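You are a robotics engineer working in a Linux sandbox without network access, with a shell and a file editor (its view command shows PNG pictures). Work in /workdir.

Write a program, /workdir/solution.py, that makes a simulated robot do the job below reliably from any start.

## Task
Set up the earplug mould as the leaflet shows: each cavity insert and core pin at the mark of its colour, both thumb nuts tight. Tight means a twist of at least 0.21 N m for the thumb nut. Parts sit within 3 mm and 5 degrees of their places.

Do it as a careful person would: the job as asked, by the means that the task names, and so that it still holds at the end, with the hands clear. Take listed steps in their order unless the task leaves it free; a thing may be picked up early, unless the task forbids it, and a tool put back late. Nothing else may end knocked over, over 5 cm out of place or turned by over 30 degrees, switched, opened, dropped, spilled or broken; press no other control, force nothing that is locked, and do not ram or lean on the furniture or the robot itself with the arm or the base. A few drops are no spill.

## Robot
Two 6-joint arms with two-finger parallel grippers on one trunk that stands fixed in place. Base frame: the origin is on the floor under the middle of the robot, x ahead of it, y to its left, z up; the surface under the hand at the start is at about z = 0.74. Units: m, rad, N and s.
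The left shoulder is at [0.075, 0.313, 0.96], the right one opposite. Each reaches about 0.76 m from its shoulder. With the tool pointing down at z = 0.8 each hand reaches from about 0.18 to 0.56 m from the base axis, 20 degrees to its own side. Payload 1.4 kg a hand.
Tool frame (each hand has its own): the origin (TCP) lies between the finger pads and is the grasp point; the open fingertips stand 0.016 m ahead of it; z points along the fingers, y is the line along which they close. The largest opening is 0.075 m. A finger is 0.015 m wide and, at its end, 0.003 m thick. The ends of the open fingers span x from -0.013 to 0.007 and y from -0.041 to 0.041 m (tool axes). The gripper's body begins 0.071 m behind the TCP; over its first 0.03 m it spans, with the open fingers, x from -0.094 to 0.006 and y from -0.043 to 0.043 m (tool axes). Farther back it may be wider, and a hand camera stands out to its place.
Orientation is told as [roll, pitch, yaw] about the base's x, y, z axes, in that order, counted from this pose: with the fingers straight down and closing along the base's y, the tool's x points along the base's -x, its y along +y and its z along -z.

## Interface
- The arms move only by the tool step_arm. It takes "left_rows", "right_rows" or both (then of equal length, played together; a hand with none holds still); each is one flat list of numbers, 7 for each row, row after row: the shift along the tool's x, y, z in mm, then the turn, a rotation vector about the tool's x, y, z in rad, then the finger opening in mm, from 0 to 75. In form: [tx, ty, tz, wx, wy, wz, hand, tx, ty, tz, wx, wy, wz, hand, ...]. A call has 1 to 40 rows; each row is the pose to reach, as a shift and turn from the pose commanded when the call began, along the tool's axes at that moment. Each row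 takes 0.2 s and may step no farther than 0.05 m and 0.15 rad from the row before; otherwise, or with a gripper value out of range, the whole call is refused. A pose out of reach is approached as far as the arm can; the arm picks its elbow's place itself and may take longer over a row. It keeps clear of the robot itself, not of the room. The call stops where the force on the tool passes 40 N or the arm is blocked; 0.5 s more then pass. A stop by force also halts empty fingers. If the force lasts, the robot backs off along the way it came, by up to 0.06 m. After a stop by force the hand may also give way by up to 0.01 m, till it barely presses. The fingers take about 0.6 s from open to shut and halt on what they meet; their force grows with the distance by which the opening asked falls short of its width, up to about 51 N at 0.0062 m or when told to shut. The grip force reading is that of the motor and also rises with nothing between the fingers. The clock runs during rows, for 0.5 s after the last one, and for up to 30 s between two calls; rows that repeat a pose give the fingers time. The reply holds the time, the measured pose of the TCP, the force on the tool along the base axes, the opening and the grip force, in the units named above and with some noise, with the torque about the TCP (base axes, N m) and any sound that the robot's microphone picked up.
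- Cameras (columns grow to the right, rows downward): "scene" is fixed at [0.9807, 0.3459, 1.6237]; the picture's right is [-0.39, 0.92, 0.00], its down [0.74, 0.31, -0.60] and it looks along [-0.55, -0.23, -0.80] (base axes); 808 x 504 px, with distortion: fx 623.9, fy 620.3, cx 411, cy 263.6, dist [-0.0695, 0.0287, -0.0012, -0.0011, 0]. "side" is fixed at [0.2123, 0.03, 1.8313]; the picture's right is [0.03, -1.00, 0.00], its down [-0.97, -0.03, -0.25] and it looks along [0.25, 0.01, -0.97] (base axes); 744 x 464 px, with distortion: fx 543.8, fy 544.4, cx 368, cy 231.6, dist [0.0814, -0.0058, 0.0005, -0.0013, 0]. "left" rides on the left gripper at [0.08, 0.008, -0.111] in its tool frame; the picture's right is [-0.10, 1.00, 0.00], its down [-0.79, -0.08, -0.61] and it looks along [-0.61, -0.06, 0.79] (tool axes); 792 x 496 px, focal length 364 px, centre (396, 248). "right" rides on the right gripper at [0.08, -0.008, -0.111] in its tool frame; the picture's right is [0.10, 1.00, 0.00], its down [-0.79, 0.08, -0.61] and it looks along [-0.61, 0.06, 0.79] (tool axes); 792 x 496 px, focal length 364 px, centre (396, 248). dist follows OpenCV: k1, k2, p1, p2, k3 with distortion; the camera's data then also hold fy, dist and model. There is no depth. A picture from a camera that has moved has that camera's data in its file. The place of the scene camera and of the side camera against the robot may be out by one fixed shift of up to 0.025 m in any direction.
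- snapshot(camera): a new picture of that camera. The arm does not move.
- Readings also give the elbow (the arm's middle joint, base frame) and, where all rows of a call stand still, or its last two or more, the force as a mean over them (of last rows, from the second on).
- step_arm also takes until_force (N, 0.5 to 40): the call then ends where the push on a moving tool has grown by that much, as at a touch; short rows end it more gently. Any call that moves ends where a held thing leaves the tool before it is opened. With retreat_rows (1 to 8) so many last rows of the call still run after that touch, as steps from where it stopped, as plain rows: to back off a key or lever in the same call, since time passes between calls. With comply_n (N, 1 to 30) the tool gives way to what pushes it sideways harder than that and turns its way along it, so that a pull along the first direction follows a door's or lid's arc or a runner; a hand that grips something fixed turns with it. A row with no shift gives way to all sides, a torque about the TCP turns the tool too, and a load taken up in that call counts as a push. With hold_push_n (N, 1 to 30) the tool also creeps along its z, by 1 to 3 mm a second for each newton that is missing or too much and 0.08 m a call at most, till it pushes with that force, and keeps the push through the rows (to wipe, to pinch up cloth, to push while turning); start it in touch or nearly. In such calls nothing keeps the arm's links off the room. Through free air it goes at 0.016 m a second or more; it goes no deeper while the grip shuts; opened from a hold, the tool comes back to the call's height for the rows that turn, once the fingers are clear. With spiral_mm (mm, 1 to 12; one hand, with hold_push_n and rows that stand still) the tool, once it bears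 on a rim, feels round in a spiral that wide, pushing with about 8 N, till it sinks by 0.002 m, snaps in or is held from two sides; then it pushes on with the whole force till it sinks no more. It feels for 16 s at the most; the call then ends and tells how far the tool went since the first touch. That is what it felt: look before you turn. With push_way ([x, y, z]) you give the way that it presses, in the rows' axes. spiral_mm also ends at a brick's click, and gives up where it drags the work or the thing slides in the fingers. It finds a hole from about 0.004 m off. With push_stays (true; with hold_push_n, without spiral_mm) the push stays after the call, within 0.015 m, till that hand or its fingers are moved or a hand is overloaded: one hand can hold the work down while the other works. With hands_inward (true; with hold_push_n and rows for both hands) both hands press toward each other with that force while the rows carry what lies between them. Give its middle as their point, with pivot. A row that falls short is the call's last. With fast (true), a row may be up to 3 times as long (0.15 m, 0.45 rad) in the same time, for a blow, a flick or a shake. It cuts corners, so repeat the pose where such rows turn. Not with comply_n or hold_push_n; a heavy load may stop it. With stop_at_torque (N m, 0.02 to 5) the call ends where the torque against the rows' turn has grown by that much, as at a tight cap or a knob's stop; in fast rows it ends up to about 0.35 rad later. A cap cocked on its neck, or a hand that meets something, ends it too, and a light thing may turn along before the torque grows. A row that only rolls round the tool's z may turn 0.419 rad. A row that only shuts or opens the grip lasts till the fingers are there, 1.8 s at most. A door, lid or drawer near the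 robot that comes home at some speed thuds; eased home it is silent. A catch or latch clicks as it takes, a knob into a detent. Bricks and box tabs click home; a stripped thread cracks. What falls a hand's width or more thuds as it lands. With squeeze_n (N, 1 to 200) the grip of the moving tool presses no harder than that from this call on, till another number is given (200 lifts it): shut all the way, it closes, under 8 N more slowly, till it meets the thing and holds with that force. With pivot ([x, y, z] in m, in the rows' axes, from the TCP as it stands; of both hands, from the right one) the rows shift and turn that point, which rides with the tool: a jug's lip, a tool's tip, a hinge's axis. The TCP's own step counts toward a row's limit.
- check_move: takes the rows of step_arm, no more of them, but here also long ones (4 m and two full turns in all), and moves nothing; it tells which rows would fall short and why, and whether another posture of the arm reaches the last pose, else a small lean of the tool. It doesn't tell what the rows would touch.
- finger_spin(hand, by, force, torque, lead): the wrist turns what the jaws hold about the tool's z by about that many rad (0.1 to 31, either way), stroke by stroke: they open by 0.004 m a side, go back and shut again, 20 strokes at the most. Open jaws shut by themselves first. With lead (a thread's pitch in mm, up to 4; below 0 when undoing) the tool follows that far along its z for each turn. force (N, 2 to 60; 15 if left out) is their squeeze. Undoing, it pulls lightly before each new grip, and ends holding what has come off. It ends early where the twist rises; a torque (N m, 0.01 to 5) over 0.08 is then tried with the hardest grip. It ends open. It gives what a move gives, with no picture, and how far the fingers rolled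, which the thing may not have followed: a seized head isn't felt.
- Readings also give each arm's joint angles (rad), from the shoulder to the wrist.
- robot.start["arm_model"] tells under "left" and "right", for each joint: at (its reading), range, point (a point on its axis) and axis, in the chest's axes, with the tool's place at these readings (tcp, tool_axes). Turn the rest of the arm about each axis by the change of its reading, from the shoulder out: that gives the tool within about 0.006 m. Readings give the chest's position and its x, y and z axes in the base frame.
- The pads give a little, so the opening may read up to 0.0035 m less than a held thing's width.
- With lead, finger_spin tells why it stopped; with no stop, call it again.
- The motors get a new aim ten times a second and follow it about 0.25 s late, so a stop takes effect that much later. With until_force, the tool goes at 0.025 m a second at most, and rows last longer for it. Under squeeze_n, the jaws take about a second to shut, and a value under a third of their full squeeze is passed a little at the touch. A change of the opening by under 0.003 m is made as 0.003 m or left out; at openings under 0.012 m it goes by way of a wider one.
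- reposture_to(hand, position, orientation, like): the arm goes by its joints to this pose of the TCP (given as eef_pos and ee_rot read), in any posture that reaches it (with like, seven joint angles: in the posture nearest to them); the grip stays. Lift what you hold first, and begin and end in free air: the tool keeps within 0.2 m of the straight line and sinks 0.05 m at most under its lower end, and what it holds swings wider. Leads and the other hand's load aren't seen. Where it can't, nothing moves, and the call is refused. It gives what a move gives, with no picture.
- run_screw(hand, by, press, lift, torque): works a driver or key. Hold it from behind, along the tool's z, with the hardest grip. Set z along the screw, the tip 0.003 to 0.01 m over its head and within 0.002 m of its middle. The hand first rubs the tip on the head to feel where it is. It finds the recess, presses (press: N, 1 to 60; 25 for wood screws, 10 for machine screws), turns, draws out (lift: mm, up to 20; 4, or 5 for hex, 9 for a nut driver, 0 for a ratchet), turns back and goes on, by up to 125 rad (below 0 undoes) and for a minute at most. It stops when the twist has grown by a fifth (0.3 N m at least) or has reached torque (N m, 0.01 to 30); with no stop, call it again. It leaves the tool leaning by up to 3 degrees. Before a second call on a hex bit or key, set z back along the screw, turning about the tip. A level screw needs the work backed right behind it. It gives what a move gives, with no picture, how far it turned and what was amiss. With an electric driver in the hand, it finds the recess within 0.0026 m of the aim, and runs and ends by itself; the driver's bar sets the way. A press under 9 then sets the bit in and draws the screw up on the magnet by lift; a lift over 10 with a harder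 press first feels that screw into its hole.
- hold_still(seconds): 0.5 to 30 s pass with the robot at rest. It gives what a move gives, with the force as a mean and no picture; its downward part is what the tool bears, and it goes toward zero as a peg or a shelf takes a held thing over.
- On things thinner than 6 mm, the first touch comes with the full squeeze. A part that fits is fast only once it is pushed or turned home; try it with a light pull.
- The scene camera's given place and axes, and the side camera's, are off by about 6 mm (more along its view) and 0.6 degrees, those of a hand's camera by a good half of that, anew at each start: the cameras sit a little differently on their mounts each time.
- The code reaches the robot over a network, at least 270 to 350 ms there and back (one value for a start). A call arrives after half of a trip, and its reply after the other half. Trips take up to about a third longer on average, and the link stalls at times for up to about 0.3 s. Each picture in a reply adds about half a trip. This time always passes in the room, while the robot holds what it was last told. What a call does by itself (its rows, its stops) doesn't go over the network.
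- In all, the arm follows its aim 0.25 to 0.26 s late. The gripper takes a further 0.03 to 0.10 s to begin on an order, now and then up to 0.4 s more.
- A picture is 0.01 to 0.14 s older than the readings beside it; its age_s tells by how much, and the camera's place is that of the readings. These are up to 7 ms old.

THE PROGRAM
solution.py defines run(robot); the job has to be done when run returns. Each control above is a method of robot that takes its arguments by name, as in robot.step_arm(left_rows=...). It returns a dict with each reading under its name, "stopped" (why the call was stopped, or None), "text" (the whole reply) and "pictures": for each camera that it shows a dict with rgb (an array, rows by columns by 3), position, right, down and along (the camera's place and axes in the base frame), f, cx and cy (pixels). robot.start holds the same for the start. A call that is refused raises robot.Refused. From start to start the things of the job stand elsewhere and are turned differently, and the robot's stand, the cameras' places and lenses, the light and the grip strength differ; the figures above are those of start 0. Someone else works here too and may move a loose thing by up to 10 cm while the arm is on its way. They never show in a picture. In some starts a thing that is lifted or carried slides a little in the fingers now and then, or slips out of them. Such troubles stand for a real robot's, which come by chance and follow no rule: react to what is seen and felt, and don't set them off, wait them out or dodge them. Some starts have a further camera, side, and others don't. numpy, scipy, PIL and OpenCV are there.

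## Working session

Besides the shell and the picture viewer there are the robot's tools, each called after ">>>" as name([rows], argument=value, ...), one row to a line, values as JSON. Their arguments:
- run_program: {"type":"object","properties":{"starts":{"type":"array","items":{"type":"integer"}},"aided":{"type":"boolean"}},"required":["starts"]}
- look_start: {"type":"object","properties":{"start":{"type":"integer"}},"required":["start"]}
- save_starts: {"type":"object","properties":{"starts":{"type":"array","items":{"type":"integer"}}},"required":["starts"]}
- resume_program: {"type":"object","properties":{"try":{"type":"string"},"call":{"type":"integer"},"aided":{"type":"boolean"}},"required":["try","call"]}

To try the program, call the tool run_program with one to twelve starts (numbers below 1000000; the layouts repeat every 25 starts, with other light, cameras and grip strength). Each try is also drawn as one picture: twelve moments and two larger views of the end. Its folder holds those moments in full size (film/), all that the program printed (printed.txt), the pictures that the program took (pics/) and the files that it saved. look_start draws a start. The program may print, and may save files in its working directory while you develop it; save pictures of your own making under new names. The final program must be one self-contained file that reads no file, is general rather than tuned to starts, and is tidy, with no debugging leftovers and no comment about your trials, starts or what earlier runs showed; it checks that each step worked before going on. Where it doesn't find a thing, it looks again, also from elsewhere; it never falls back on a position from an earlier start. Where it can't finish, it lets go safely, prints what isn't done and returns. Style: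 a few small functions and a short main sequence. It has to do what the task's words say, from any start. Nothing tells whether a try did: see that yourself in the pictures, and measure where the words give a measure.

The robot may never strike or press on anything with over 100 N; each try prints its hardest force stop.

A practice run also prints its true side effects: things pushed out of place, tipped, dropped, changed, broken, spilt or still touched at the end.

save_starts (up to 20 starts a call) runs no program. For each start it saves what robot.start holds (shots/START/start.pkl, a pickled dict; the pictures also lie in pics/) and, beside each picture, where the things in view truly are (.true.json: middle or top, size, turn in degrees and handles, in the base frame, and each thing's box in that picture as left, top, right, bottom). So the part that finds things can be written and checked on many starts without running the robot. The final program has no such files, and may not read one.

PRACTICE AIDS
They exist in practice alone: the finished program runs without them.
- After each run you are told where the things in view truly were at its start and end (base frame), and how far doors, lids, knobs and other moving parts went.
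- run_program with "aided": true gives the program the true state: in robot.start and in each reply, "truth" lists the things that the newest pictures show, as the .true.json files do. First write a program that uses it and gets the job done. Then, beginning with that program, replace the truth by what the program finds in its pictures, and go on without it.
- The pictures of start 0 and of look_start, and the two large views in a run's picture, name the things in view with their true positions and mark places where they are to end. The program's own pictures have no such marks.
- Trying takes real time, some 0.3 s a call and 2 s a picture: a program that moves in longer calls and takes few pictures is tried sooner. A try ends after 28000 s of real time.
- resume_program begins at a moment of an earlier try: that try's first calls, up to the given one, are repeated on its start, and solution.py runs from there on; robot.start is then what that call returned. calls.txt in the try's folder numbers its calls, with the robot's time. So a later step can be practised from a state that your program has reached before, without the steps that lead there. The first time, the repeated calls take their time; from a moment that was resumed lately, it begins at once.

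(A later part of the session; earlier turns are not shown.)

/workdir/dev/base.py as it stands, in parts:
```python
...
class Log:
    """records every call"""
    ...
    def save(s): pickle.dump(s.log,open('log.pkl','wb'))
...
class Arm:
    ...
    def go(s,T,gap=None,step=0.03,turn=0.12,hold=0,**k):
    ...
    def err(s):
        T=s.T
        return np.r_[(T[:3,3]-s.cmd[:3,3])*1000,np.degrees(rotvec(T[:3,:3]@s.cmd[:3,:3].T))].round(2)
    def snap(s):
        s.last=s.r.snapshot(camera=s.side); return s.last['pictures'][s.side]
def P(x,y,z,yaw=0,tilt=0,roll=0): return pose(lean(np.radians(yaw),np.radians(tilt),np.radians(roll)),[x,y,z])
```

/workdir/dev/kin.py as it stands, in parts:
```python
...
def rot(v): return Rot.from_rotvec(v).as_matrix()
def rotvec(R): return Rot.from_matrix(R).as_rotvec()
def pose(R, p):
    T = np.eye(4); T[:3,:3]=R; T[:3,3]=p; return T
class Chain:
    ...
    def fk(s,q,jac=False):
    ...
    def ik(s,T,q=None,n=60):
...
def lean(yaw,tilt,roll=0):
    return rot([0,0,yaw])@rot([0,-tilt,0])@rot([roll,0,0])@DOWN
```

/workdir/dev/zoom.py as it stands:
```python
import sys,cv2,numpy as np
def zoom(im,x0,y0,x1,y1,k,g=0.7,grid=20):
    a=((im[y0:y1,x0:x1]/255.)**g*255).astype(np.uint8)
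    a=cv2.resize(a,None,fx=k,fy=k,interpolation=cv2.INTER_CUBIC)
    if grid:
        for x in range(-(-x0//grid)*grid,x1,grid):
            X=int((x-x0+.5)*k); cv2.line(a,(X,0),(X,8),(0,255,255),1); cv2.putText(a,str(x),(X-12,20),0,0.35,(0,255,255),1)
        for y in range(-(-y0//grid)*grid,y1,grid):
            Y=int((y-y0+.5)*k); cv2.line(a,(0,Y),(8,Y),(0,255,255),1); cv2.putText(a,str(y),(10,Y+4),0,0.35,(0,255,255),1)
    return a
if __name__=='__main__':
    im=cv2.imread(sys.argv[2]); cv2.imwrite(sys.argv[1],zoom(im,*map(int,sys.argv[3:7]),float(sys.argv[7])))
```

View /workdir/view/a.png

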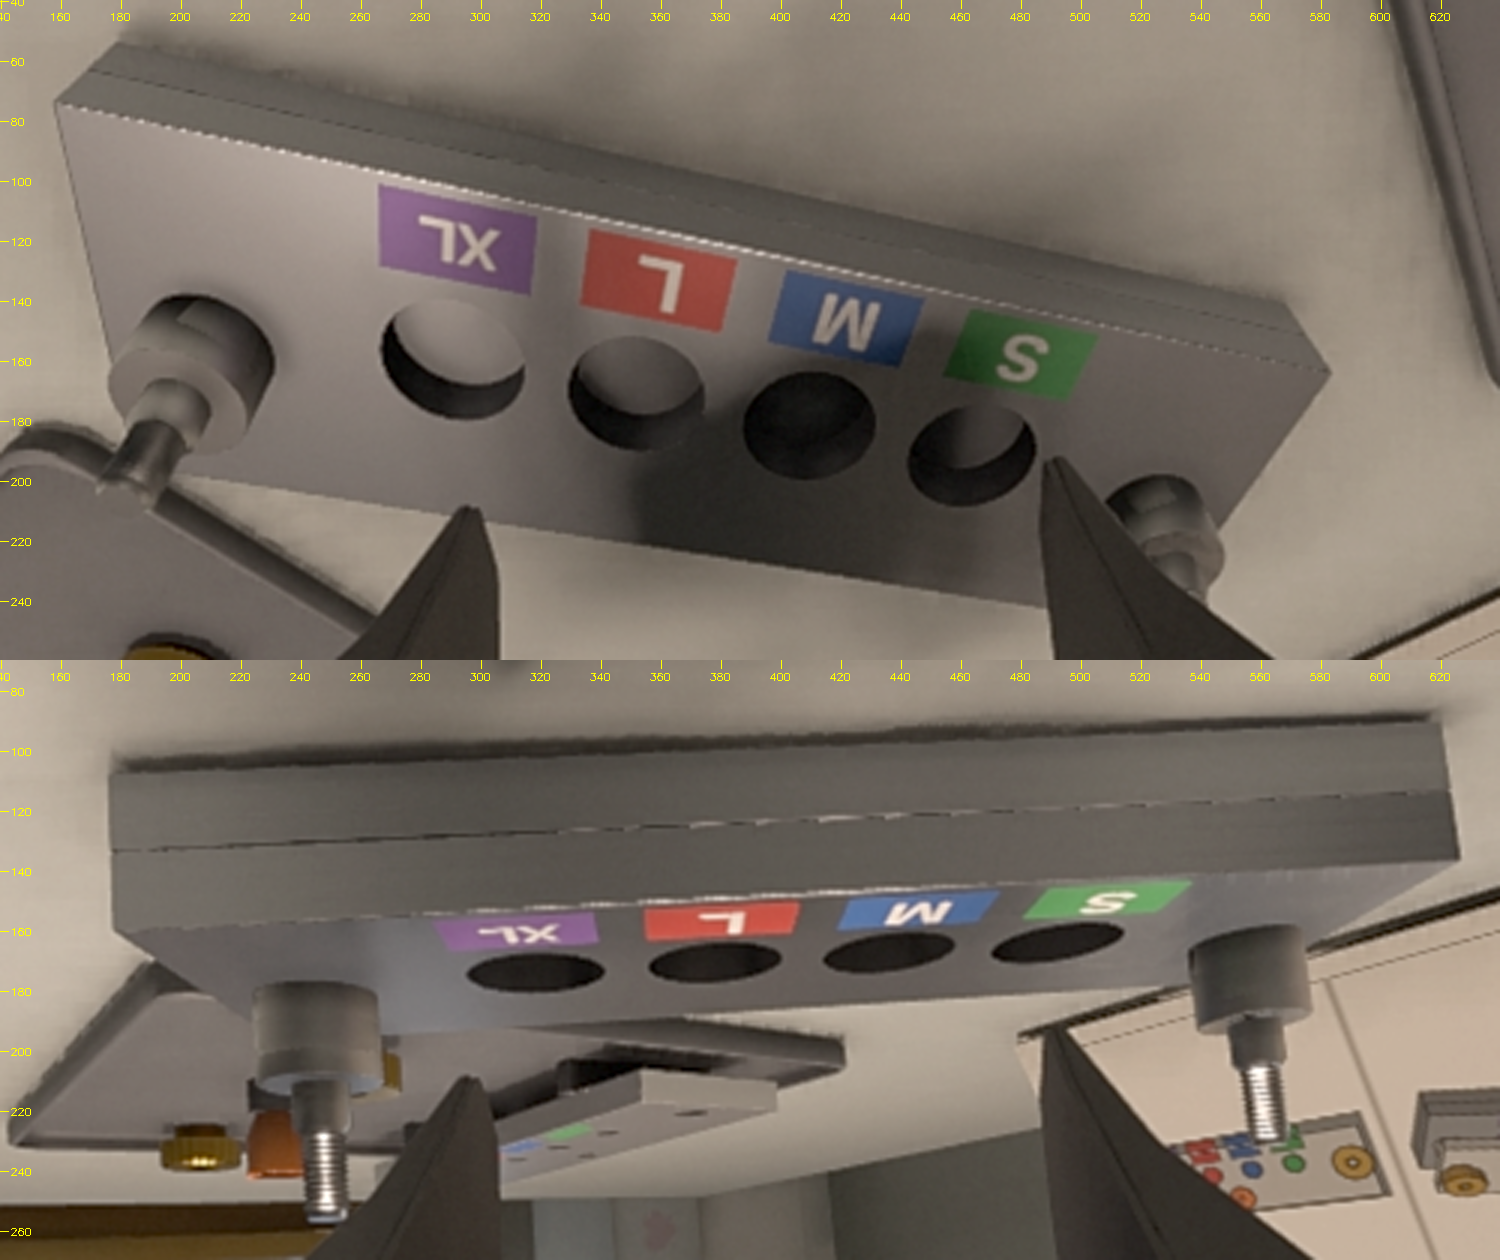

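```bash
cd /workdir; cat > dev/fit0.py <<'E'
import sys; sys.path.insert(0,'/workdir/dev')
from base import *
import cv2
from scipy.optimize import least_squares
from scipy.ndimage import map_coordinates
def campose(pic): return pose(Rot.from_matrix(np.array([pic['right'],pic['down'],pic['along']]).T).as_matrix(),pic['position'])
def proj(T,P,f=364.2,c=(395.5,247.5)):
    Q=P@T[:3,:3].T+T[:3,3]; return Q[:,:2]/Q[:,2:]*f+c
def seg(a,b,n):
    a,b=np.array(a,float),np.array(b,float); t=(np.arange(n)+.5)/n*.9+.05
    return np.c_[a+t[:,None]*(b-a),np.tile((b-a)/np.linalg.norm(b-a),(n,1))]
def rect(x,y,z,w,h,nx,ny):
    c=[(x-w/2,y-h/2,z),(x+w/2,y-h/2,z),(x+w/2,y+h/2,z),(x-w/2,y+h/2,z)]
    return np.vstack([seg(c[i],c[(i+1)%4],ny if i%2 else nx) for i in range(4)])
def circ(x,y,z,r,n):
    a=np.arange(n)*2*np.pi/n
    return np.c_[x+r*np.cos(a),y+r*np.sin(a),z+0*a,-np.sin(a),np.cos(a),0*a]
def measure(img,T,M,reach):
    u=proj(T,M[:,:3]);t=proj(T,M[:,:3]+M[:,3:]*.1)-u;t/=np.linalg.norm(t,axis=1)[:,None];n=t[:,::-1]*[1,-1]
    s=np.arange(-reach-1,reach+1.01,.5)
    prof=0
    for k in(-1,0,1):
        pts=u[:,None]+s[None,:,None]*n[:,None]+k*t[:,None]
        prof=prof+np.stack([map_coordinates(img[...,c],[pts[...,1],pts[...,0]],order=1,mode='nearest') for c in range(3)],-1)/3
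    g=np.linalg.norm(prof[:,2:]-prof[:,:-2],axis=2)
    i=np.clip(g.argmax(1),1,g.shape[1]-2);r=np.arange(len(i))
    a,b,c=g[r,i-1],g[r,i],g[r,i+1]
    d=s[1:-1][i]+.25*np.clip((a-c)/np.minimum(a-2*b+c,-1e-6),-1,1)
    ok=(b>4)&(b>=a)&(b>=c)&(u[:,0]>3)&(u[:,0]<788)&(u[:,1]>3)&(u[:,1]<492)
    return u+d[:,None]*n,n,ok
def upd(T,x): return pose(rot(x[:3]),x[3:6])@T
def bundle(imgs,Ts,model,p0,free,reaches=(6,4,3,2,2)):
    p=dict(p0);Ts=list(Ts)
    for reach in reaches:
        ms=[measure(im,T,model(p),reach) for im,T in zip(imgs,Ts)]
        def res(x):
            q=dict(p);q.update({k:p[k]+v for k,v in zip(free,x[6*len(Ts):])});M=model(q)
            return np.concatenate([((proj(upd(T,x[6*i:6*i+6]),M[:,:3])-m[0])*m[1]).sum(1)[m[2]] for i,(T,m) in enumerate(zip(Ts,ms))])
        r=least_squares(res,np.zeros(6*len(Ts)+len(free)),loss='cauchy',f_scale=.4,x_scale='jac')
        Ts=[upd(T,r.x[6*i:6*i+6]) for i,T in enumerate(Ts)];p.update({k:p[k]+v for k,v in zip(free,r.x[6*len(Ts):])})
    print('median res',np.median(np.abs(r.fun)).round(3),len(r.fun),{k:round(float(p[k]),2) for k in free})
    return Ts,p
def draw(img,T,M,box,k=3):
    x0,y0,x1,y1=box
    a=cv2.resize(((img[y0:y1,x0:x1]/255.)**.7*255).astype(np.uint8),None,fx=k,fy=k,interpolation=cv2.INTER_CUBIC)[...,::-1].copy()
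    for u in proj(T,M[:,:3]): cv2.circle(a,tuple(np.round((u-[x0,y0]+.5)*k-.5).astype(int).tolist()),1,(0,255,255),-1)
    return a
def pnp(P,u,T0):
    r=least_squares(lambda x:(proj(upd(T0,x),np.array(P,float))-u).ravel(),np.zeros(6),x_scale='jac'); return upd(T0,r.x)
def load(f):
    import json
    p=json.load(open(f+'.json'));p['rgb']=cv2.imread(f+'.png')[...,::-1].astype(np.float32);return p
E
cat > dev/m1.py <<'E'
from fit0 import *
d='/workdir/runs/003_start0/pics/'
B=pose(rot([0,0,np.radians(-145)]),[492,81,740])
def model(p):
    out=[rect(0,0,22,210,68,40,14)]
    for k in(-1.5,-.5,.5,1.5):
        out+=[rect(k*p['pitch'],p['ly'],22+p['lz'],p['lw'],p['lh'],8,5),circ(k*p['pitch'],p['py'],22,p['pr'],24)]
    return np.vstack(out)
clicks={'017_left':([(105,-34,22),(-105,-34,22),(45,0,22),(-45,0,22),(15,0,22)],[(157.8,73.5),(583.2,163.8),(290.5,159),(463.5,191),(352,170.5)]),
'019_left':([(105,-34,22),(-105,-34,22),(45,0,22),(-45,0,22),(105,-34,0)],[(177.5,159.5),(626,135.5),(318,173.5),(492,163.5),(176,107)]),
'014_left':([(105,-34,22),(-105,-34,22),(45,0,22),(-45,0,22),(105,34,22)],[(223,70),(518,153),(309,139),(434,169),(224,158)]),
'024_right':([(105,-34,22),(105,34,22),(-105,34,22),(-45,-25,22),(45,-25,22)],[(718,97),(624,127),(643,287),(701,237),(703,162)])}
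imgs=[];Ts=[];pics=[]
for n,(P_,u) in clicks.items():
    pic=load(d+n);C=campose(pic);C[:3,3]*=1000
    Ts.append(pnp(P_,np.array(u),np.linalg.inv(C)@B));imgs.append(pic['rgb']);pics.append(C)
p=dict(pitch=30,ly=-25,lz=0.2,lw=24,lh=15,py=0,pr=12.5)
Ts,p=bundle(imgs,Ts,model,p,['pitch','ly','lw','lh','py','pr'],(8,6,4,3,2,2))
for T,C in zip(Ts,pics):
    Ct=B@np.linalg.inv(T); print((Ct[:3,3]-C[:3,3]).round(1),np.degrees(rotvec(Ct[:3,:3]@C[:3,:3].T)).round(2))
ex=np.vstack([model(p),rect(0,0,0,210,68,20,7),rect(0,0,12,210,68,20,7)]+[circ(s*85,0,z,r,20) for s in(-1,1) for z,r in((22,11),(40,11),(50,4.5),(66,4))])
cv2.imwrite('/workdir/view/a.png',np.vstack([draw(imgs[0],Ts[0],ex,(140,40,640,260)),draw(imgs[1],Ts[1],ex,(140,70,640,270))]))
pickle.dump(Ts,open('/workdir/dev/Ts.pkl','wb'))
E
cd dev; python3 m1.py
```

```text
median res 0.122 1155 {'pitch': 32.06, 'ly': -26.04, 'lw': 24.04, 'lh': 16.04, 'py': -1.93, 'pr': 12.19}
[ 5.2  7.5 -3.3] [ 0.04 -0.4  -2.21]
[ 3.3  6.1 -1. ] [ 1.31 -1.08 -2.25]
[ 4.6  6.5 -2.8] [ 0.21 -0.4  -2.22]
[ -1.9   0.2 -14.9] [ 0.51 -3.85  0.84]
```

View /workdir/view/a.png

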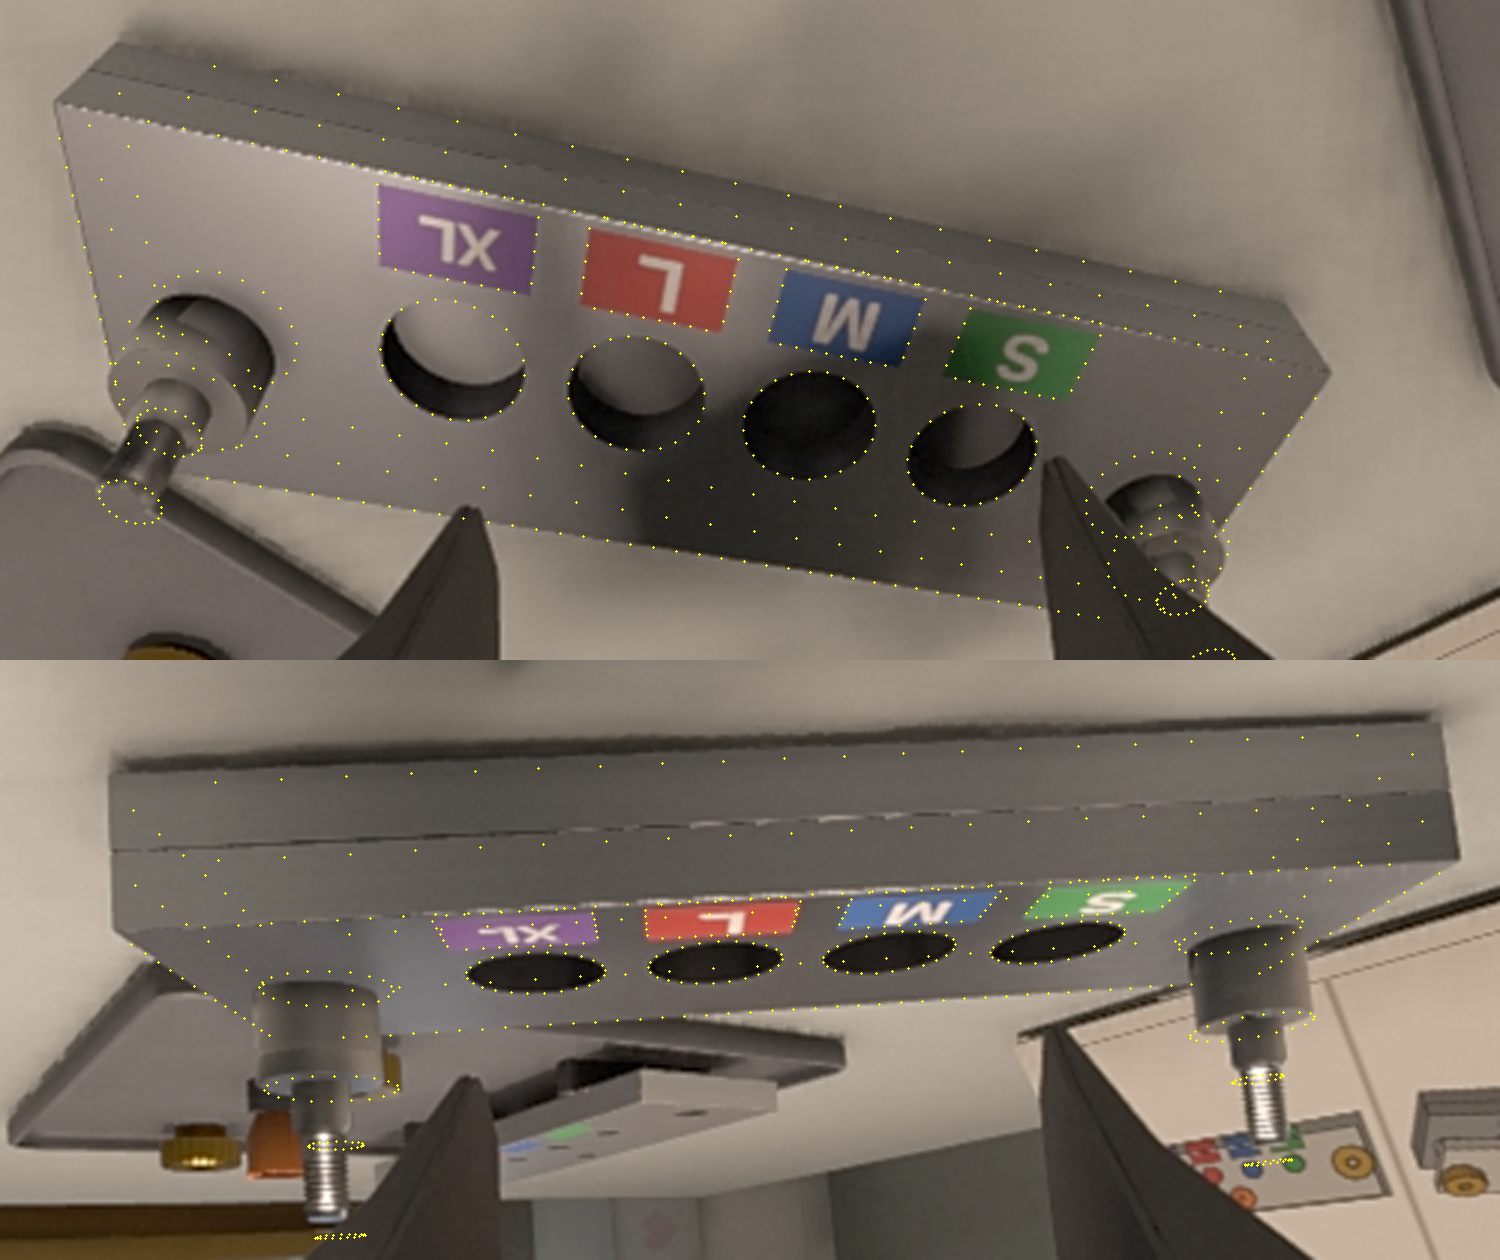

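```bash
cd /workdir/dev; cat > m2.py <<'E'
from fit0 import *
d='/workdir/runs/003_start0/pics/'
names=['017_left','019_left','014_left','024_right']
Ts=[T@pose(np.eye(3),[0,0,-2]) for T in pickle.load(open('Ts.pkl','rb'))]
imgs=[load(d+n)['rgb'] for n in names]
# hand-read stud landmarks (zoomed picture -> pixel)
def z17(X,Y): return (140+X/3-.5,40+Y/3-.5)
def z19(X,Y): return (140+X/3-.5,70+(Y-660)/3-.5)
def tri(obs):
    r=least_squares(lambda P:np.concatenate([proj(Ts[i],P[None])[0]-u for i,u in obs]),[0,0,40.]);return r.x.round(1),np.abs(r.fun).max().round(2)
print('collar top',tri([(0,z17(178,391)),(1,z19(321,1080))]))
print('shank top',tri([(0,z17(153,439)),(1,z19(324,1131))]))
print('tip',tri([(0,z17(128,495)),(1,z19(327,1219))]))
print('bottom corner',tri([(0,z17(118,42)),(1,z19(109,773))]))
print('seam corner',tri([(0,z17(89,70)),(1,z19(111,851))]))
print('top corner',tri([(0,z17(55,102)),(1,z19(114,929))]))
def onplane(i,u,ax,val):
    C=np.linalg.inv(Ts[i]);ray=C[:3,:3]@np.r_[(np.array(u)-[395.5,247.5])/364.2,1];return (C[:3,3]+ray*(val-C[ax,3])/ray[ax]).round(1)
for y in (0,2):
  print(y,[onplane(1,z19(*u),1,y) for u in[(1250,1010),(1258,1065),(1266,1140),(321,1080),(324,1131),(327,1219)]])
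print('widths',[ (onplane(1,z19(*a),1,1)-onplane(1,z19(*b),1,1))[0] for a,b in[((254,1040),(382,1040)),((292,1110),(351,1110)),((303,1180),(347,1180))]])
from zoom import zoom
cv2.imwrite('/workdir/view/a.png',np.vstack([zoom(cv2.imread(d+'027_right.png'),170,40,590,260,3.5),zoom(cv2.imread(d+'031_right.png'),300,40,720,260,3.5)]))
E
python3 m2.py
```

```text
collar top (array([87.7,  1.6, 39.9]), np.float64(0.57))
shank top (array([88.9,  4.8, 48.5]), np.float64(1.05))
tip (array([87.3,  2.1, 64.4]), np.float64(1.01))
bottom corner (array([104.8, -33.5,  -0.3]), np.float64(0.15))
seam corner (array([104.8, -33.7,  11.6]), np.float64(0.37))
top corner (array([104.9, -33.6,  23.4]), np.float64(0.11))
0 [array([-85.2,   0. ,  38.6]), array([-85.4,   0. ,  49.3]), array([-85.1,  -0. ,  63.7]), array([87. ,  0. , 40.1]), array([86.9,  0. , 49.2]), array([87.2,  0. , 64.7])]
2 [array([-86.4,   2. ,  38.1]), array([-86.6,   2. ,  48.9]), array([-86.3,   2. ,  63.5]), array([87.6,  2. , 39.7]), array([87.5,  2. , 48.9]), array([87.8,  2. , 64.5])]
widths [np.float64(21.89999999999999), np.float64(10.099999999999994), np.float64(7.5)]
```

View /workdir/view/a.png

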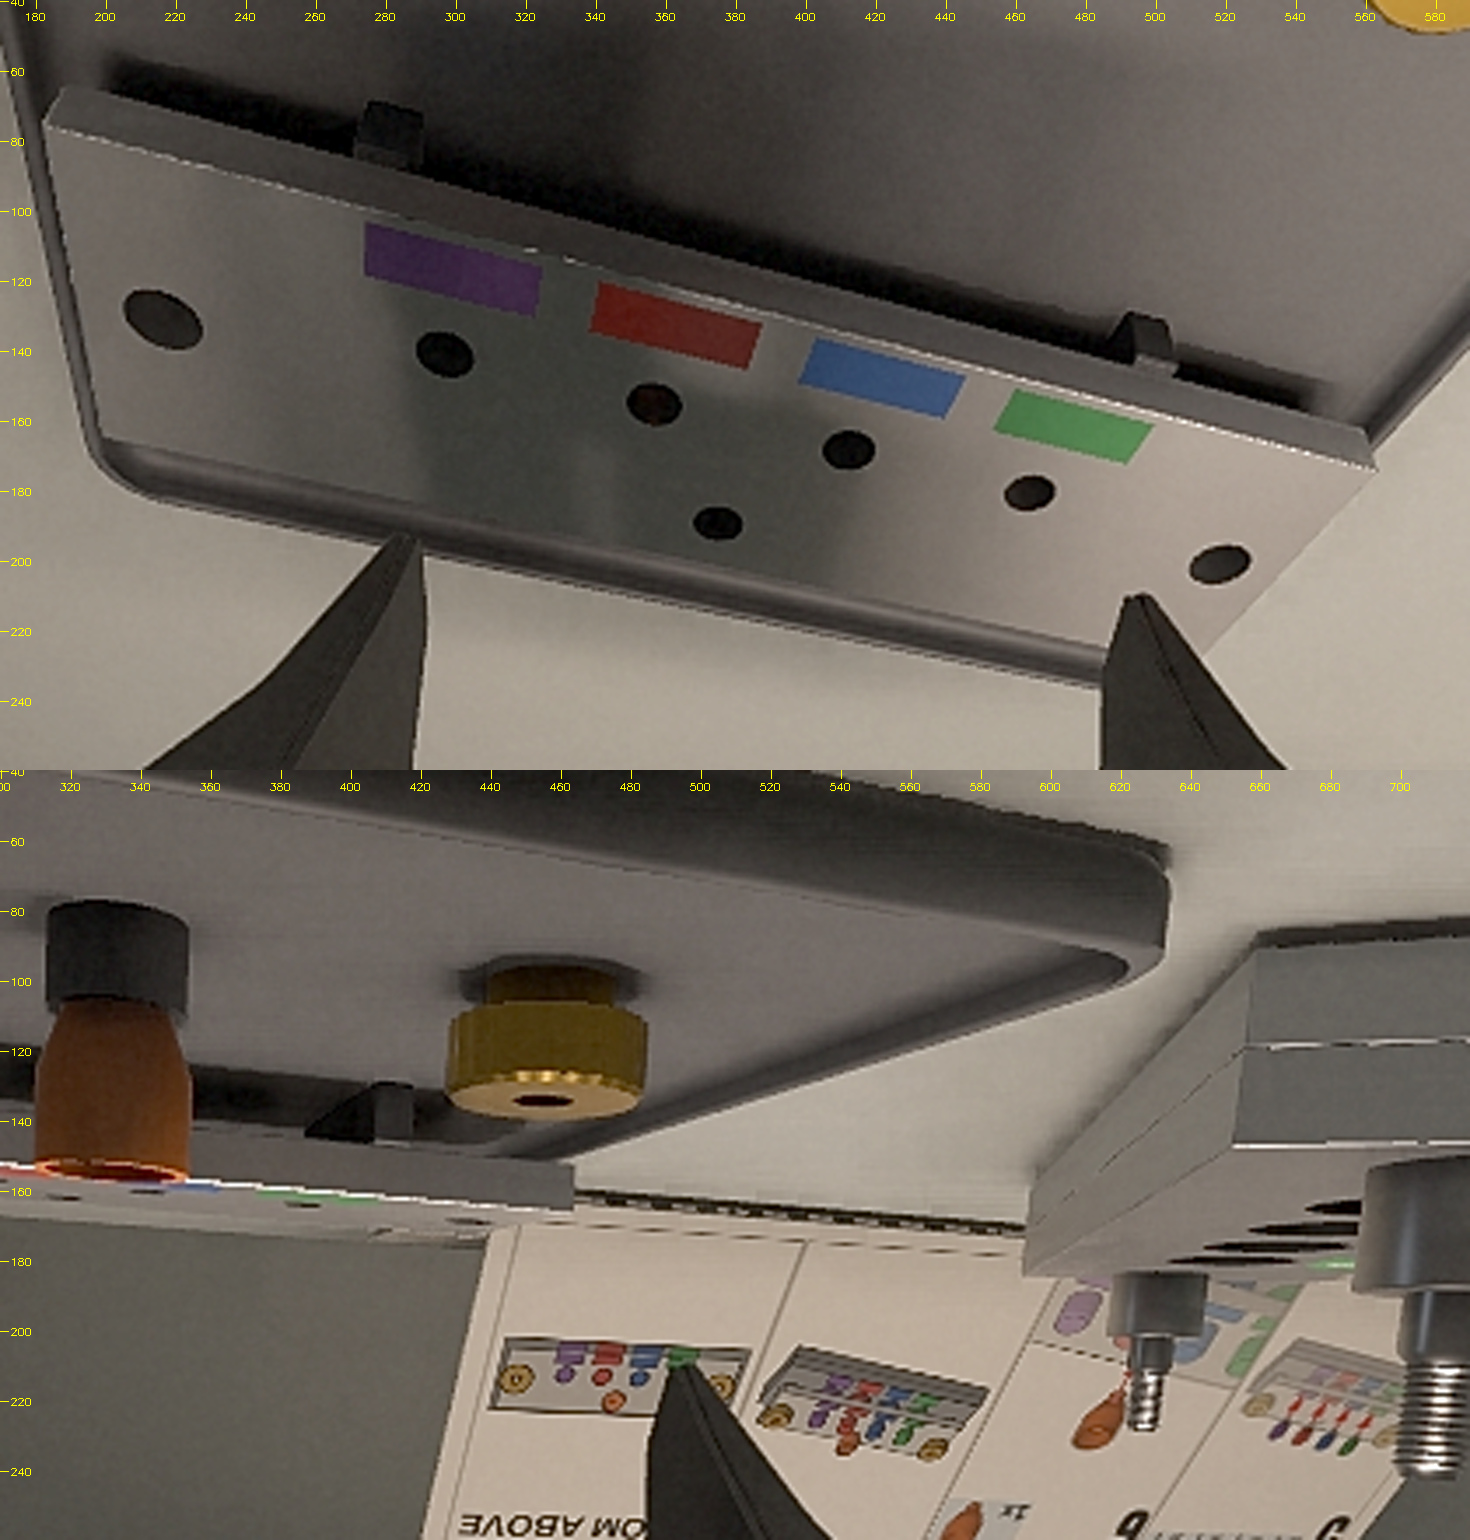

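```bash
cd /workdir/dev; cat > m3.py <<'E'
from fit0 import *
d='/workdir/runs/003_start0/pics/'
B=pose(rot([0,0,np.radians(-92)]),[566,-146,766])
def model(p):
    out=[rect(0,0,0,200,56,40,14),circ(0,p['ny'],0,p['nr'],16)]
    for k in(-1.5,-.5,.5,1.5):
        out+=[rect(k*p['pitch'],p['ly'],0.2,p['lw'],p['lh'],8,4),circ(k*p['pitch'],p['py'],0,p['pr'],16)]
    out+=[circ(s*p['sx'],p['sy'],0,p['sr'],20) for s in(-1,1)]
    return np.vstack(out)
z=lambda X,Y:(170+X/3.5-.5,40+Y/3.5-.5)
clicks={'027_right':([(100,-28,0),(-100,-28,0),(88,0,0),(-88,0,0),(0,16,0)],[z(44,123),z(1377,470),z(163,320),z(1220,564),z(718,523)]),
'034_right':([(100,-28,0),(-100,-28,0),(88,0,0),(-88,0,0),(0,16,0)],[(128,7),(576,88),(184,44),(524,100),(369,85)]),
'029_right':([(100,-28,0),(-100,-28,0),(88,0,0),(-88,0,0),(100,28,0)],[(114,224),(456,282),(150,253),(424,298),(139,270)])}
imgs=[];Ts=[];pics=[]
for n,(P_,u) in clicks.items():
    pic=load(d+n);C=campose(pic);C[:3,3]*=1000
    Ts.append(pnp(P_,np.array(u),np.linalg.inv(C)@B));imgs.append(pic['rgb']);pics.append(C)
p=dict(pitch=32,ly=-21,lw=24,lh=9,py=-6,pr=4,ny=16,nr=4,sx=88,sy=0,sr=5.3)
Ts,p=bundle(imgs,Ts,model,p,list(p),(5,4,3,2,2))
for T,C in zip(Ts,pics):
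    Ct=B@np.linalg.inv(T); print((Ct[:3,3]-C[:3,3]).round(1),np.degrees(rotvec(Ct[:3,:3]@C[:3,:3].T)).round(2))
E
python3 m3.py
```

```text
median res 0.151 881 {'pitch': 32.11, 'ly': -22.42, 'lw': 24.06, 'lh': 11.57, 'py': -5.52, 'pr': 4.21, 'ny': 17.53, 'nr': 4.15, 'sx': 88.28, 'sy': 0.52, 'sr': 5.29}
[ -1.    3.6 -10.2] [ 0.66 -4.08  0.37]
[3.2 6.3 7.7] [ 0.56 -3.55  0.19]
[ 1.4  5.1 -7.2] [ 1.01 -3.27  0.56]
```

```bash
cd /workdir; cat >> dev/base.py <<'E'
DEAD=np.array([9,24,17,13,14,13])*1e-3
BIAS=np.array([0,-4,-3,0,0,0])*1e-3
def servo(A,T,n=3,gap=None,verbose=True,tol=0.0008,**k):
    c=A.chain
    for i in range(n):
        q,_=c.ik(A.T,A.q); qd,e=c.ik(T,q)
        d=qd-q
        qc=np.where(np.abs(d)>0.002,qd+np.sign(d)*DEAD,q)+BIAS
        A.go(c.fk(qc),gap=gap,hold=3,**k)
        e=A.T[:3,3]-T[:3,3]
        if verbose: print('   servo',i,(e*1000).round(1),((c.ik(A.T,A.q)[0]-qd)*1000).round(1),A.last['stopped'])
        if np.linalg.norm(e)<tol: break
def show(r,name): print([(t['centre'],t['yaw'],t['tilt']) for t in r['truth'] if t['name']==name])
E
cat > solution.py <<'E'
import sys, os
sys.path.insert(0,'/workdir/dev')
from base import *
def run(robot):
    robot=Log(robot)
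    L=Arm(robot,'left')
    x,y=.422-.0035,.027-.0045
    L.go(P(.38,.1,.92,-30,0))
    servo(L,P(x,y,.84,-30,0),4,gap=50); L.snap()
    servo(L,P(x,y,.787,-30,0),4); L.snap()
    L.go(L.cmd,gap=0,hold=5); print(L.last['left_finger_gap'],L.last['left_grasp_force']); L.snap()
    T=L.cmd.copy()
    for i in range(1,9):
        U=T.copy();U[:3,3]+=[-.012*i,.004*i,0]
        L.go(U,hold=2); print(i,L.err(),L.last['left_ft_force'],L.last['stopped']); show(L.snap() and L.last,'mould bolster')
    T=L.cmd.copy()
    for i in range(1,6):
        U=T.copy();U[:3,:3]=rot([0,0,.15*i])@T[:3,:3]
        L.go(U,hold=2); print(i,L.err(),L.last['left_wrist_torque'],L.last['stopped']); show(L.snap() and L.last,'mould bolster')
    L.go(L.cmd,gap=50,hold=3)
    U=L.cmd.copy();U[2,3]+=.1;L.go(U);L.snap()
    robot.save()
E
sed -i 's/s.last=s.r.snapshot(camera=s.side); return/s.last={**s.last,**s.r.snapshot(camera=s.side)}; return/' dev/base.py
```

```text
(no output)
```

>>> run_program(starts=[0], aided=true)

```text
start 0: the program ran to its end; ended at 52 s after 42 calls; force stops 0; side effects: none; picture: runs/005_start0/film.png
truly, at the start (base frame, m): mould bolster middle [0.492, 0.081, 0.773], turned -145.0 degrees; cavity insert middle [0.457, 0.294, 0.758], turned -96.0 degrees; core pin middle [0.575, 0.267, 0.764], turned -96.0 degrees; cavity insert middle [0.466, 0.39, 0.758], turned -96.0 degrees; core pin middle [0.53, 0.271, 0.764], turned -96.0 degrees; cavity insert middle [0.452, 0.246, 0.758], turned -96.0 degrees; core pin middle [0.583, 0.346, 0.764], turned -96.0 degrees; cavity insert middle [0.462, 0.342, 0.758], turned -96.0 degrees; core pin middle [0.538, 0.351, 0.764], turned -96.0 degrees; mould lid plate middle [0.566, -0.146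, 0.761], turned -92.0 degrees; filling nozzle middle [0.466, -0.143, 0.76], turned -92.0 degrees; thumb nut middle [0.468, -0.083, 0.752], turned -92.0 degrees; thumb nut middle [0.463, -0.23, 0.752], turned -58.0 degrees; insert tray middle [0.514, 0.313, 0.754], turned -96.0 degrees; plate tray middle [0.516, -0.144, 0.748], turned -92.0 degrees
truly, at the end (base frame, m): mould bolster middle [0.476, 0.086, 0.773], turned -152.0 degrees; cavity insert middle [0.457, 0.294, 0.758], turned -96.0 degrees; core pin middle [0.575, 0.267, 0.764], turned -96.0 degrees; cavity insert middle [0.466, 0.39, 0.758], turned -96.0 degrees; core pin middle [0.53, 0.271, 0.764], turned -96.0 degrees; cavity insert middle [0.452, 0.246, 0.758], turned -96.0 degrees; core pin middle [0.583, 0.346, 0.764], turned -96.0 degrees; cavity insert middle [0.462, 0.342, 0.758], turned -96.0 degrees; core pin middle [0.538, 0.351, 0.764], turned -96.0 degrees; mould lid plate middle [0.566, -0.146, 0.761], turned -92.0 degrees; filling nozzle middle [0.466, -0.143, 0.76], turned -92.0 degrees; thumb nut middle [0.468, -0.083, 0.752], turned -92.0 degrees; thumb nut middle [0.463, -0.23, 0.752], turned -58.0 degrees; plate tray middle [0.516, -0.144, 0.748], turned -92.0 degrees; insert tray middle [0.514, 0.313, 0.754], turned -96.0 degrees
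   servo 0 [0.2 0.2 1.3] [-1.  -3.7  1.5  0.1 -0.7  0.6] None
   servo 1 [0.7 0.3 1.3] [-2.3 -5.   3.7 -3.  -2.5 -0.7] None
   servo 2 [-0.2  1.1  1.4] [ 0.3 -4.9  3.8  1.8  5.  -1.1] None
   servo 3 [ 1.7 -0.3  2.4] [-2.8 -2.8 -5.4  0.8 -3.1 -1.2] None
   servo 0 [-0.7 -0.2 -0.7] [ 2.3  1.8 -0.3  0.9  2.7 -0.1] None
   servo 1 [ 0.8  1.4 -0.5] [-3.5 -0.5  3.1 -2.6 -0.   0.1] None
   servo 2 [ 0.4 -1.2  1.5] [ 2.3  0.1 -6.8  4.   2.4  0.9] None
   servo 3 [ 0.9  1.5 -1.6] [-3.8  1.   4.5 -5.6  0.  -0.2] None
0.0206 51.2
1 [11.05 -3.37 -0.11 -0.21 -2.24 -0.57] [7.6, -5.2, 2.0] None
[([0.492, 0.081, 0.773], -145.0, 0)]
2 [21.75 -6.87 -0.21 -1.53 -3.87 -0.51] [9.1, -4.9, 1.4] None
[([0.492, 0.081, 0.773], -145.0, 0)]
3 [ 32.85 -10.67  -0.81  -2.96  -5.82  -0.34] [10.9, -5.3, 0.8] None
[([0.492, 0.081, 0.773], -145.0, 0)]
4 [ 43.85 -14.77  -0.81  -4.29  -8.1    0.06] [13.2, -5.5, -0.5] None
[([0.492, 0.081, 0.773], -145.0, 0)]
5 [ 54.95 -18.77  -0.81  -5.45 -10.07   0.23] [14.1, -5.0, -0.4] None
[([0.492, 0.081, 0.773], -145.0, 0)]
6 [ 66.05 -22.67  -0.81  -6.57 -12.2    0.3 ] [16.1, -3.7, 0.4] None
[([0.492, 0.081, 0.773], -145.0, 0)]
7 [ 74.15 -24.97  -0.71  -7.23 -13.67   0.09] [17.2, -5.1, 0.9] None
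[([0.49, 0.081, 0.773], -146.0, 0)]
8 [ 75.25 -23.87  -0.61  -6.87 -13.87   0.26] [17.0, -2.8, -1.2] None
[([0.482, 0.083, 0.773], -148.0, 0)]
1 [ 72.95 -23.17  -1.01  -5.33 -14.7    0.85] [-0.1, -0.03, -0.13] None
[([0.481, 0.083, 0.773], -149.0, 0)]
2 [ 71.45 -22.37  -1.01  -4.24 -15.29  -3.77] [0.25, -0.09, -0.71] None
[([0.48, 0.083, 0.773], -149.0, 0)]
3 [ 68.05 -20.47  -0.71  -3.16 -15.02  -2.78] [0.52, -0.24, -0.5] None
[([0.479, 0.085, 0.773], -150.0, 1)]
4 [ 62.35 -16.77   0.09  -2.43 -13.87  -0.79] [0.51, -0.09, -0.27] None
[([0.475, 0.087, 0.774], -152.0, 2)]
5 [ 61.05 -17.17   0.69  -1.87 -13.68  -2.17] [0.64, -0.13, -0.56] None
[([0.475, 0.088, 0.774], -152.0, 3)]
```

```bash
cd /workdir; cat > solution.py <<'E'
import sys, os
sys.path.insert(0,'/workdir/dev')
from base import *
K=np.array([80,80,80,10,10,10.])
def run(robot):
    robot=Log(robot)
    L=Arm(robot,'left');c=L.chain
    x,y=.422-.0035,.027-.0045
    L.go(P(.38,.1,.92,-30,15))
    servo(L,P(x,y,.84,-30,15),1,gap=50)
    servo(L,P(x,y,.787,-30,15),2); L.snap()
    L.go(L.cmd,gap=0,hold=5); print(L.last['left_finger_gap'],L.last['left_grasp_force']); L.snap()
    T0=L.T
    path=[(-.012*i,0.0) for i in range(0,13)]+[(-.144+.003*i,.012*i) for i in range(1,13)]
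    for i,(dx,dy) in enumerate(path):
        U=T0.copy();U[:3,3]+=[dx,dy,0]
        v=np.array([-1,0,0]) if i<13 else np.array([.24,.97,0])
        q,_=c.ik(U,L.q);_,J,_=c.fk(q,True)
        F=v*(13 if i<13 else 6)+[0,0,2]
        qc=q+J[:3].T@F/K+BIAS+DEAD*np.sign(np.linalg.solve(J,np.r_[v,0,0,0]))
        L.go(c.fk(qc),hold=2); T=L.T
        print(i,((T[:3,3]-U[:3,3])*1000).round(1),np.degrees(rotvec(T[:3,:3]@U[:3,:3].T)).round(1),((L.q-qc)*K).round(1),L.last['left_ft_force'],L.last['stopped'],end=' ')
        if i%3==0: L.snap(); show(L.last,'mould bolster')
        else: print()
    servo(L,L.T,1)
    L.go(L.cmd,gap=50,hold=3)
    U=L.cmd.copy();U[2,3]+=.1;L.go(U);L.snap()
    robot.save()
E
```

```text
(no output)
```

>>> run_program(starts=[0], aided=true)

```text
start 0: the program ran to its end; ended at 61 s after 45 calls; force stops 0; side effects: none; picture: runs/006_start0/film.png
truly, at the start (base frame, m): mould bolster middle [0.492, 0.081, 0.773], turned -145.0 degrees; cavity insert middle [0.457, 0.294, 0.758], turned -96.0 degrees; core pin middle [0.575, 0.267, 0.764], turned -96.0 degrees; cavity insert middle [0.466, 0.39, 0.758], turned -96.0 degrees; core pin middle [0.53, 0.271, 0.764], turned -96.0 degrees; cavity insert middle [0.452, 0.246, 0.758], turned -96.0 degrees; core pin middle [0.583, 0.346, 0.764], turned -96.0 degrees; cavity insert middle [0.462, 0.342, 0.758], turned -96.0 degrees; core pin middle [0.538, 0.351, 0.764], turned -96.0 degrees; mould lid plate middle [0.566, -0.146, 0.761], turned -92.0 degrees; filling nozzle middle [0.466, -0.143, 0.76], turned -92.0 degrees; thumb nut middle [0.468, -0.083, 0.752], turned -92.0 degrees; thumb nut middle [0.463, -0.23, 0.752], turned -58.0 degrees; insert tray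 middle [0.514, 0.313, 0.754], turned -96.0 degrees; plate tray middle [0.516, -0.144, 0.748], turned -92.0 degrees
truly, at the end (base frame, m): mould bolster middle [0.37, 0.136, 0.773], turned 159.0 degrees; cavity insert middle [0.457, 0.294, 0.758], turned -96.0 degrees; core pin middle [0.575, 0.267, 0.764], turned -96.0 degrees; cavity insert middle [0.466, 0.39, 0.758], turned -96.0 degrees; core pin middle [0.53, 0.271, 0.764], turned -96.0 degrees; cavity insert middle [0.452, 0.246, 0.758], turned -96.0 degrees; core pin middle [0.583, 0.346, 0.764], turned -96.0 degrees; cavity insert middle [0.462, 0.342, 0.758], turned -96.0 degrees; core pin middle [0.538, 0.351, 0.764], turned -96.0 degrees; mould lid plate middle [0.566, -0.146, 0.761], turned -92.0 degrees; filling nozzle middle [0.466, -0.143, 0.76], turned -92.0 degrees; thumb nut middle [0.468, -0.083, 0.752], turned -92.0 degrees; thumb nut middle [0.463, -0.23, 0.752], turned -58.0 degrees; insert tray middle [0.514, 0.313, 0.754], turned -96.0 degrees; plate tray middle [0.516, -0.144, 0.748], turned -92.0 degrees
.2 -0.2] [-1.  -1.1 -0.4] [-5.6  1.7 -4.6 -2.5  1.2 -0.6] [19.4, 0.5, 0.7] None 
3 [9.2 2.2 0.1] [-0.6 -1.1  0.1] [-5.6  1.6 -4.5 -2.4  1.3 -0.6] [18.2, -0.7, -4.8] None [([0.474, 0.079, 0.773], -148.0, 0)]
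4 [ 8.9  2.8 -0.1] [-0.3 -0.9  0.4] [-5.7  1.5 -4.6 -2.4  1.3 -0.5] [18.1, 1.0, 0.5] None 
5 [10.   3.7 -0.1] [-0.6 -1.3  1.3] [-5.9  1.3 -3.9 -2.4  1.4 -0.4] [18.1, 1.3, -0.1] None 
6 [10.1  4.7 -0.2] [-0.3 -1.2  2. ] [-6.   1.2 -4.  -2.3  1.5 -0.3] [17.4, 0.9, 0.1] None [([0.444, 0.075, 0.773], -153.0, 0)]
7 [10.9  5.9  0. ] [-0.2 -1.   2.7] [-6.5  1.5 -4.3 -2.2  1.6 -0.3] [18.0, 2.7, 0.6] None 
8 [11.7  6.2 -0.2] [ 0.1 -1.6  2.3] [-6.3  1.3 -3.9 -2.2  1.7 -0.3] [19.2, 2.4, 0.2] None 
9 [11.9  5.7 -0.3] [-0.  -1.8  1.9] [-6.1  1.2 -3.5 -2.2  1.7 -0.4] [17.2, 0.9, -0.1] None [([0.413, 0.07, 0.773], -157.0, 0)]
10 [11.6  5.2 -0.1] [ 0.1 -1.9  1.9] [-6.   1.3 -3.6 -2.1  1.8 -0.4] [18.3, 0.6, -3.4] None 
11 [11.9  4.7  0. ] [ 0.2 -1.7  1.8] [-6.   1.5 -4.  -2.   1.8 -0.4] [17.9, 1.7, -0.9] None 
12 [10.4  4.3  0.2] [ 0.1 -1.8  1.7] [-5.9  1.2 -3.4 -2.   1.8 -0.4] [18.0, 1.3, -1.3] None [([0.377, 0.066, 0.773], -158.0, 0)]
13 [13.  -2.9  0.1] [-1.  -2.3  2. ] [ 1.2  2.7 -2.5 -1.1 -0.4  0.5] [2.1, -10.0, 0.4] None 
14 [ 7.9 -7.7  0.2] [-1.5 -1.5  0.1] [ 2.3  2.7 -2.7 -1.1 -0.6  0.4] [1.5, -10.8, 0.2] None 
15 [ 1.3 -9.9  0. ] [-1.6 -1.1 -2.1] [ 3.6  2.3 -1.9 -1.  -0.8  0.2] [-0.2, -12.0, 0.6] None [([0.373, 0.074, 0.773], -163.0, 0)]
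16 [ -4.9 -10.7  -0.3] [-1.5 -0.1 -3.9] [ 4.3  2.3 -1.7 -0.9 -1.   0. ] [-3.0, -12.4, 1.1] None 
17 [-10.6 -11.4  -0.2] [-1.3  1.1 -4.7] [ 4.9  2.4 -1.8 -0.6 -1.1 -0. ] [-3.8, -13.0, 0.3] None 
18 [-16.4  -6.4  -0.2] [-1.   3.  -3.8] [ 4.3  2.  -1.5 -0.3 -1.3  0.1] [-4.0, -11.7, -0.2] None [([0.368, 0.095, 0.773], -176.0, 0)]
19 [-21.  -3.   0.] [-0.6  4.1 -3. ] [ 4.1  1.7 -1.  -0.  -1.4  0.2] [-4.4, -11.7, -0.5] None 
20 [-24.6  -1.3  -0.3] [-0.5  5.1 -2.3] [ 3.9  1.7 -0.8  0.2 -1.4  0.3] [-5.0, -9.8, -0.7] None 
21 [-26.5   2.1  -0.4] [ 0.   5.2 -2.7] [ 3.6  1.3 -0.2  0.3 -1.4  0.2] [-5.8, -10.8, -0.1] None [([0.367, 0.117, 0.773], 170.0, 0)]
22 [-27.9   2.3  -0.7] [ 0.5  5.4 -3.7] [ 4.   1.6 -0.3  0.5 -1.3  0. ] [-5.4, -10.4, 0.4] None 
23 [-29.9  -0.7  -0.9] [-0.1  6.1 -3.9] [ 4.3  1.6 -0.3  0.6 -1.5  0.1] [-5.0, -11.6, 0.1] None 
24 [-29.9   3.3  -1. ] [ 0.1  6.4 -3.1] [ 3.3  1.8 -0.2  0.7 -1.4  0.1] [-4.6, -10.1, 1.3] None [([0.37, 0.136, 0.773], 159.0, 0)]
   servo 0 [-1.9 -1.6  0.1] [ 4.6 -0.1  0.   3.5 -6.7  0.6] None
```

```bash
cd /workdir
cat > solution.py <<'E'
import sys, os
sys.path.insert(0,'/workdir/dev')
from base import *
def run(robot):
    robot=Log(robot)
    rng=np.random.default_rng(0)
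    b=[t for t in robot.start['truth'] if t['name']=='mould bolster'][0]
    B=np.r_[b['centre'][:2],.764]
    for side,sg in (('left',1),('right',-1)):
        A=Arm(robot,side);c=A.chain
        pic=robot.start['pictures'][side]
        M=np.linalg.inv(A.T)@pose(np.array([pic['right'],pic['down'],pic['along']]).T,pic['position'])
        home=P(.28,.36*sg,.96)
        for p in [(.36,.25*sg,.97,0,5),(.36,.08*sg,.97,-15*sg,5)]:
            servo(A,P(*p),1,verbose=False);A.snap()
        n=0
        while n<22:
            T=P(rng.uniform(.3,.56),rng.uniform(-.1,.3)*sg,rng.uniform(.86,.96),rng.uniform(-100,60)*sg,rng.uniform(-5,35),rng.uniform(-10,10))
            Q=np.linalg.inv(T@M)@np.r_[B,1];u=Q[:2]/Q[2]*364+[396,248]
            if not(Q[2]>0 and 150<u[0]<640 and 60<u[1]<170): continue
            ok=True;q=A.q;D=np.linalg.inv(A.cmd)@T
            if np.linalg.norm(rotvec(D[:3,:3]))>2: continue
            for a in (.25,.5,.75,1):
                q,e=c.ik(A.cmd@pose(rot(a*rotvec(D[:3,:3])),a*D[:3,3]),q)
                ok&=e<1e-4 and q[2]>.5 and abs(q[3])<1.45 and abs(q[5])<1.95
            if not ok: continue
            n+=1
            servo(A,T,1,verbose=False);A.snap()
            if n%6==0:
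                for s in (1,-1):
                    A.go(c.fk(q+s*.06*np.array([1,1,1,1,1,1])));servo(A,T,1,verbose=False);A.snap()
        A.go(P(.36,.15*sg,.96));A.go(home)
    robot.save()
E
```

```text
(no output)
```

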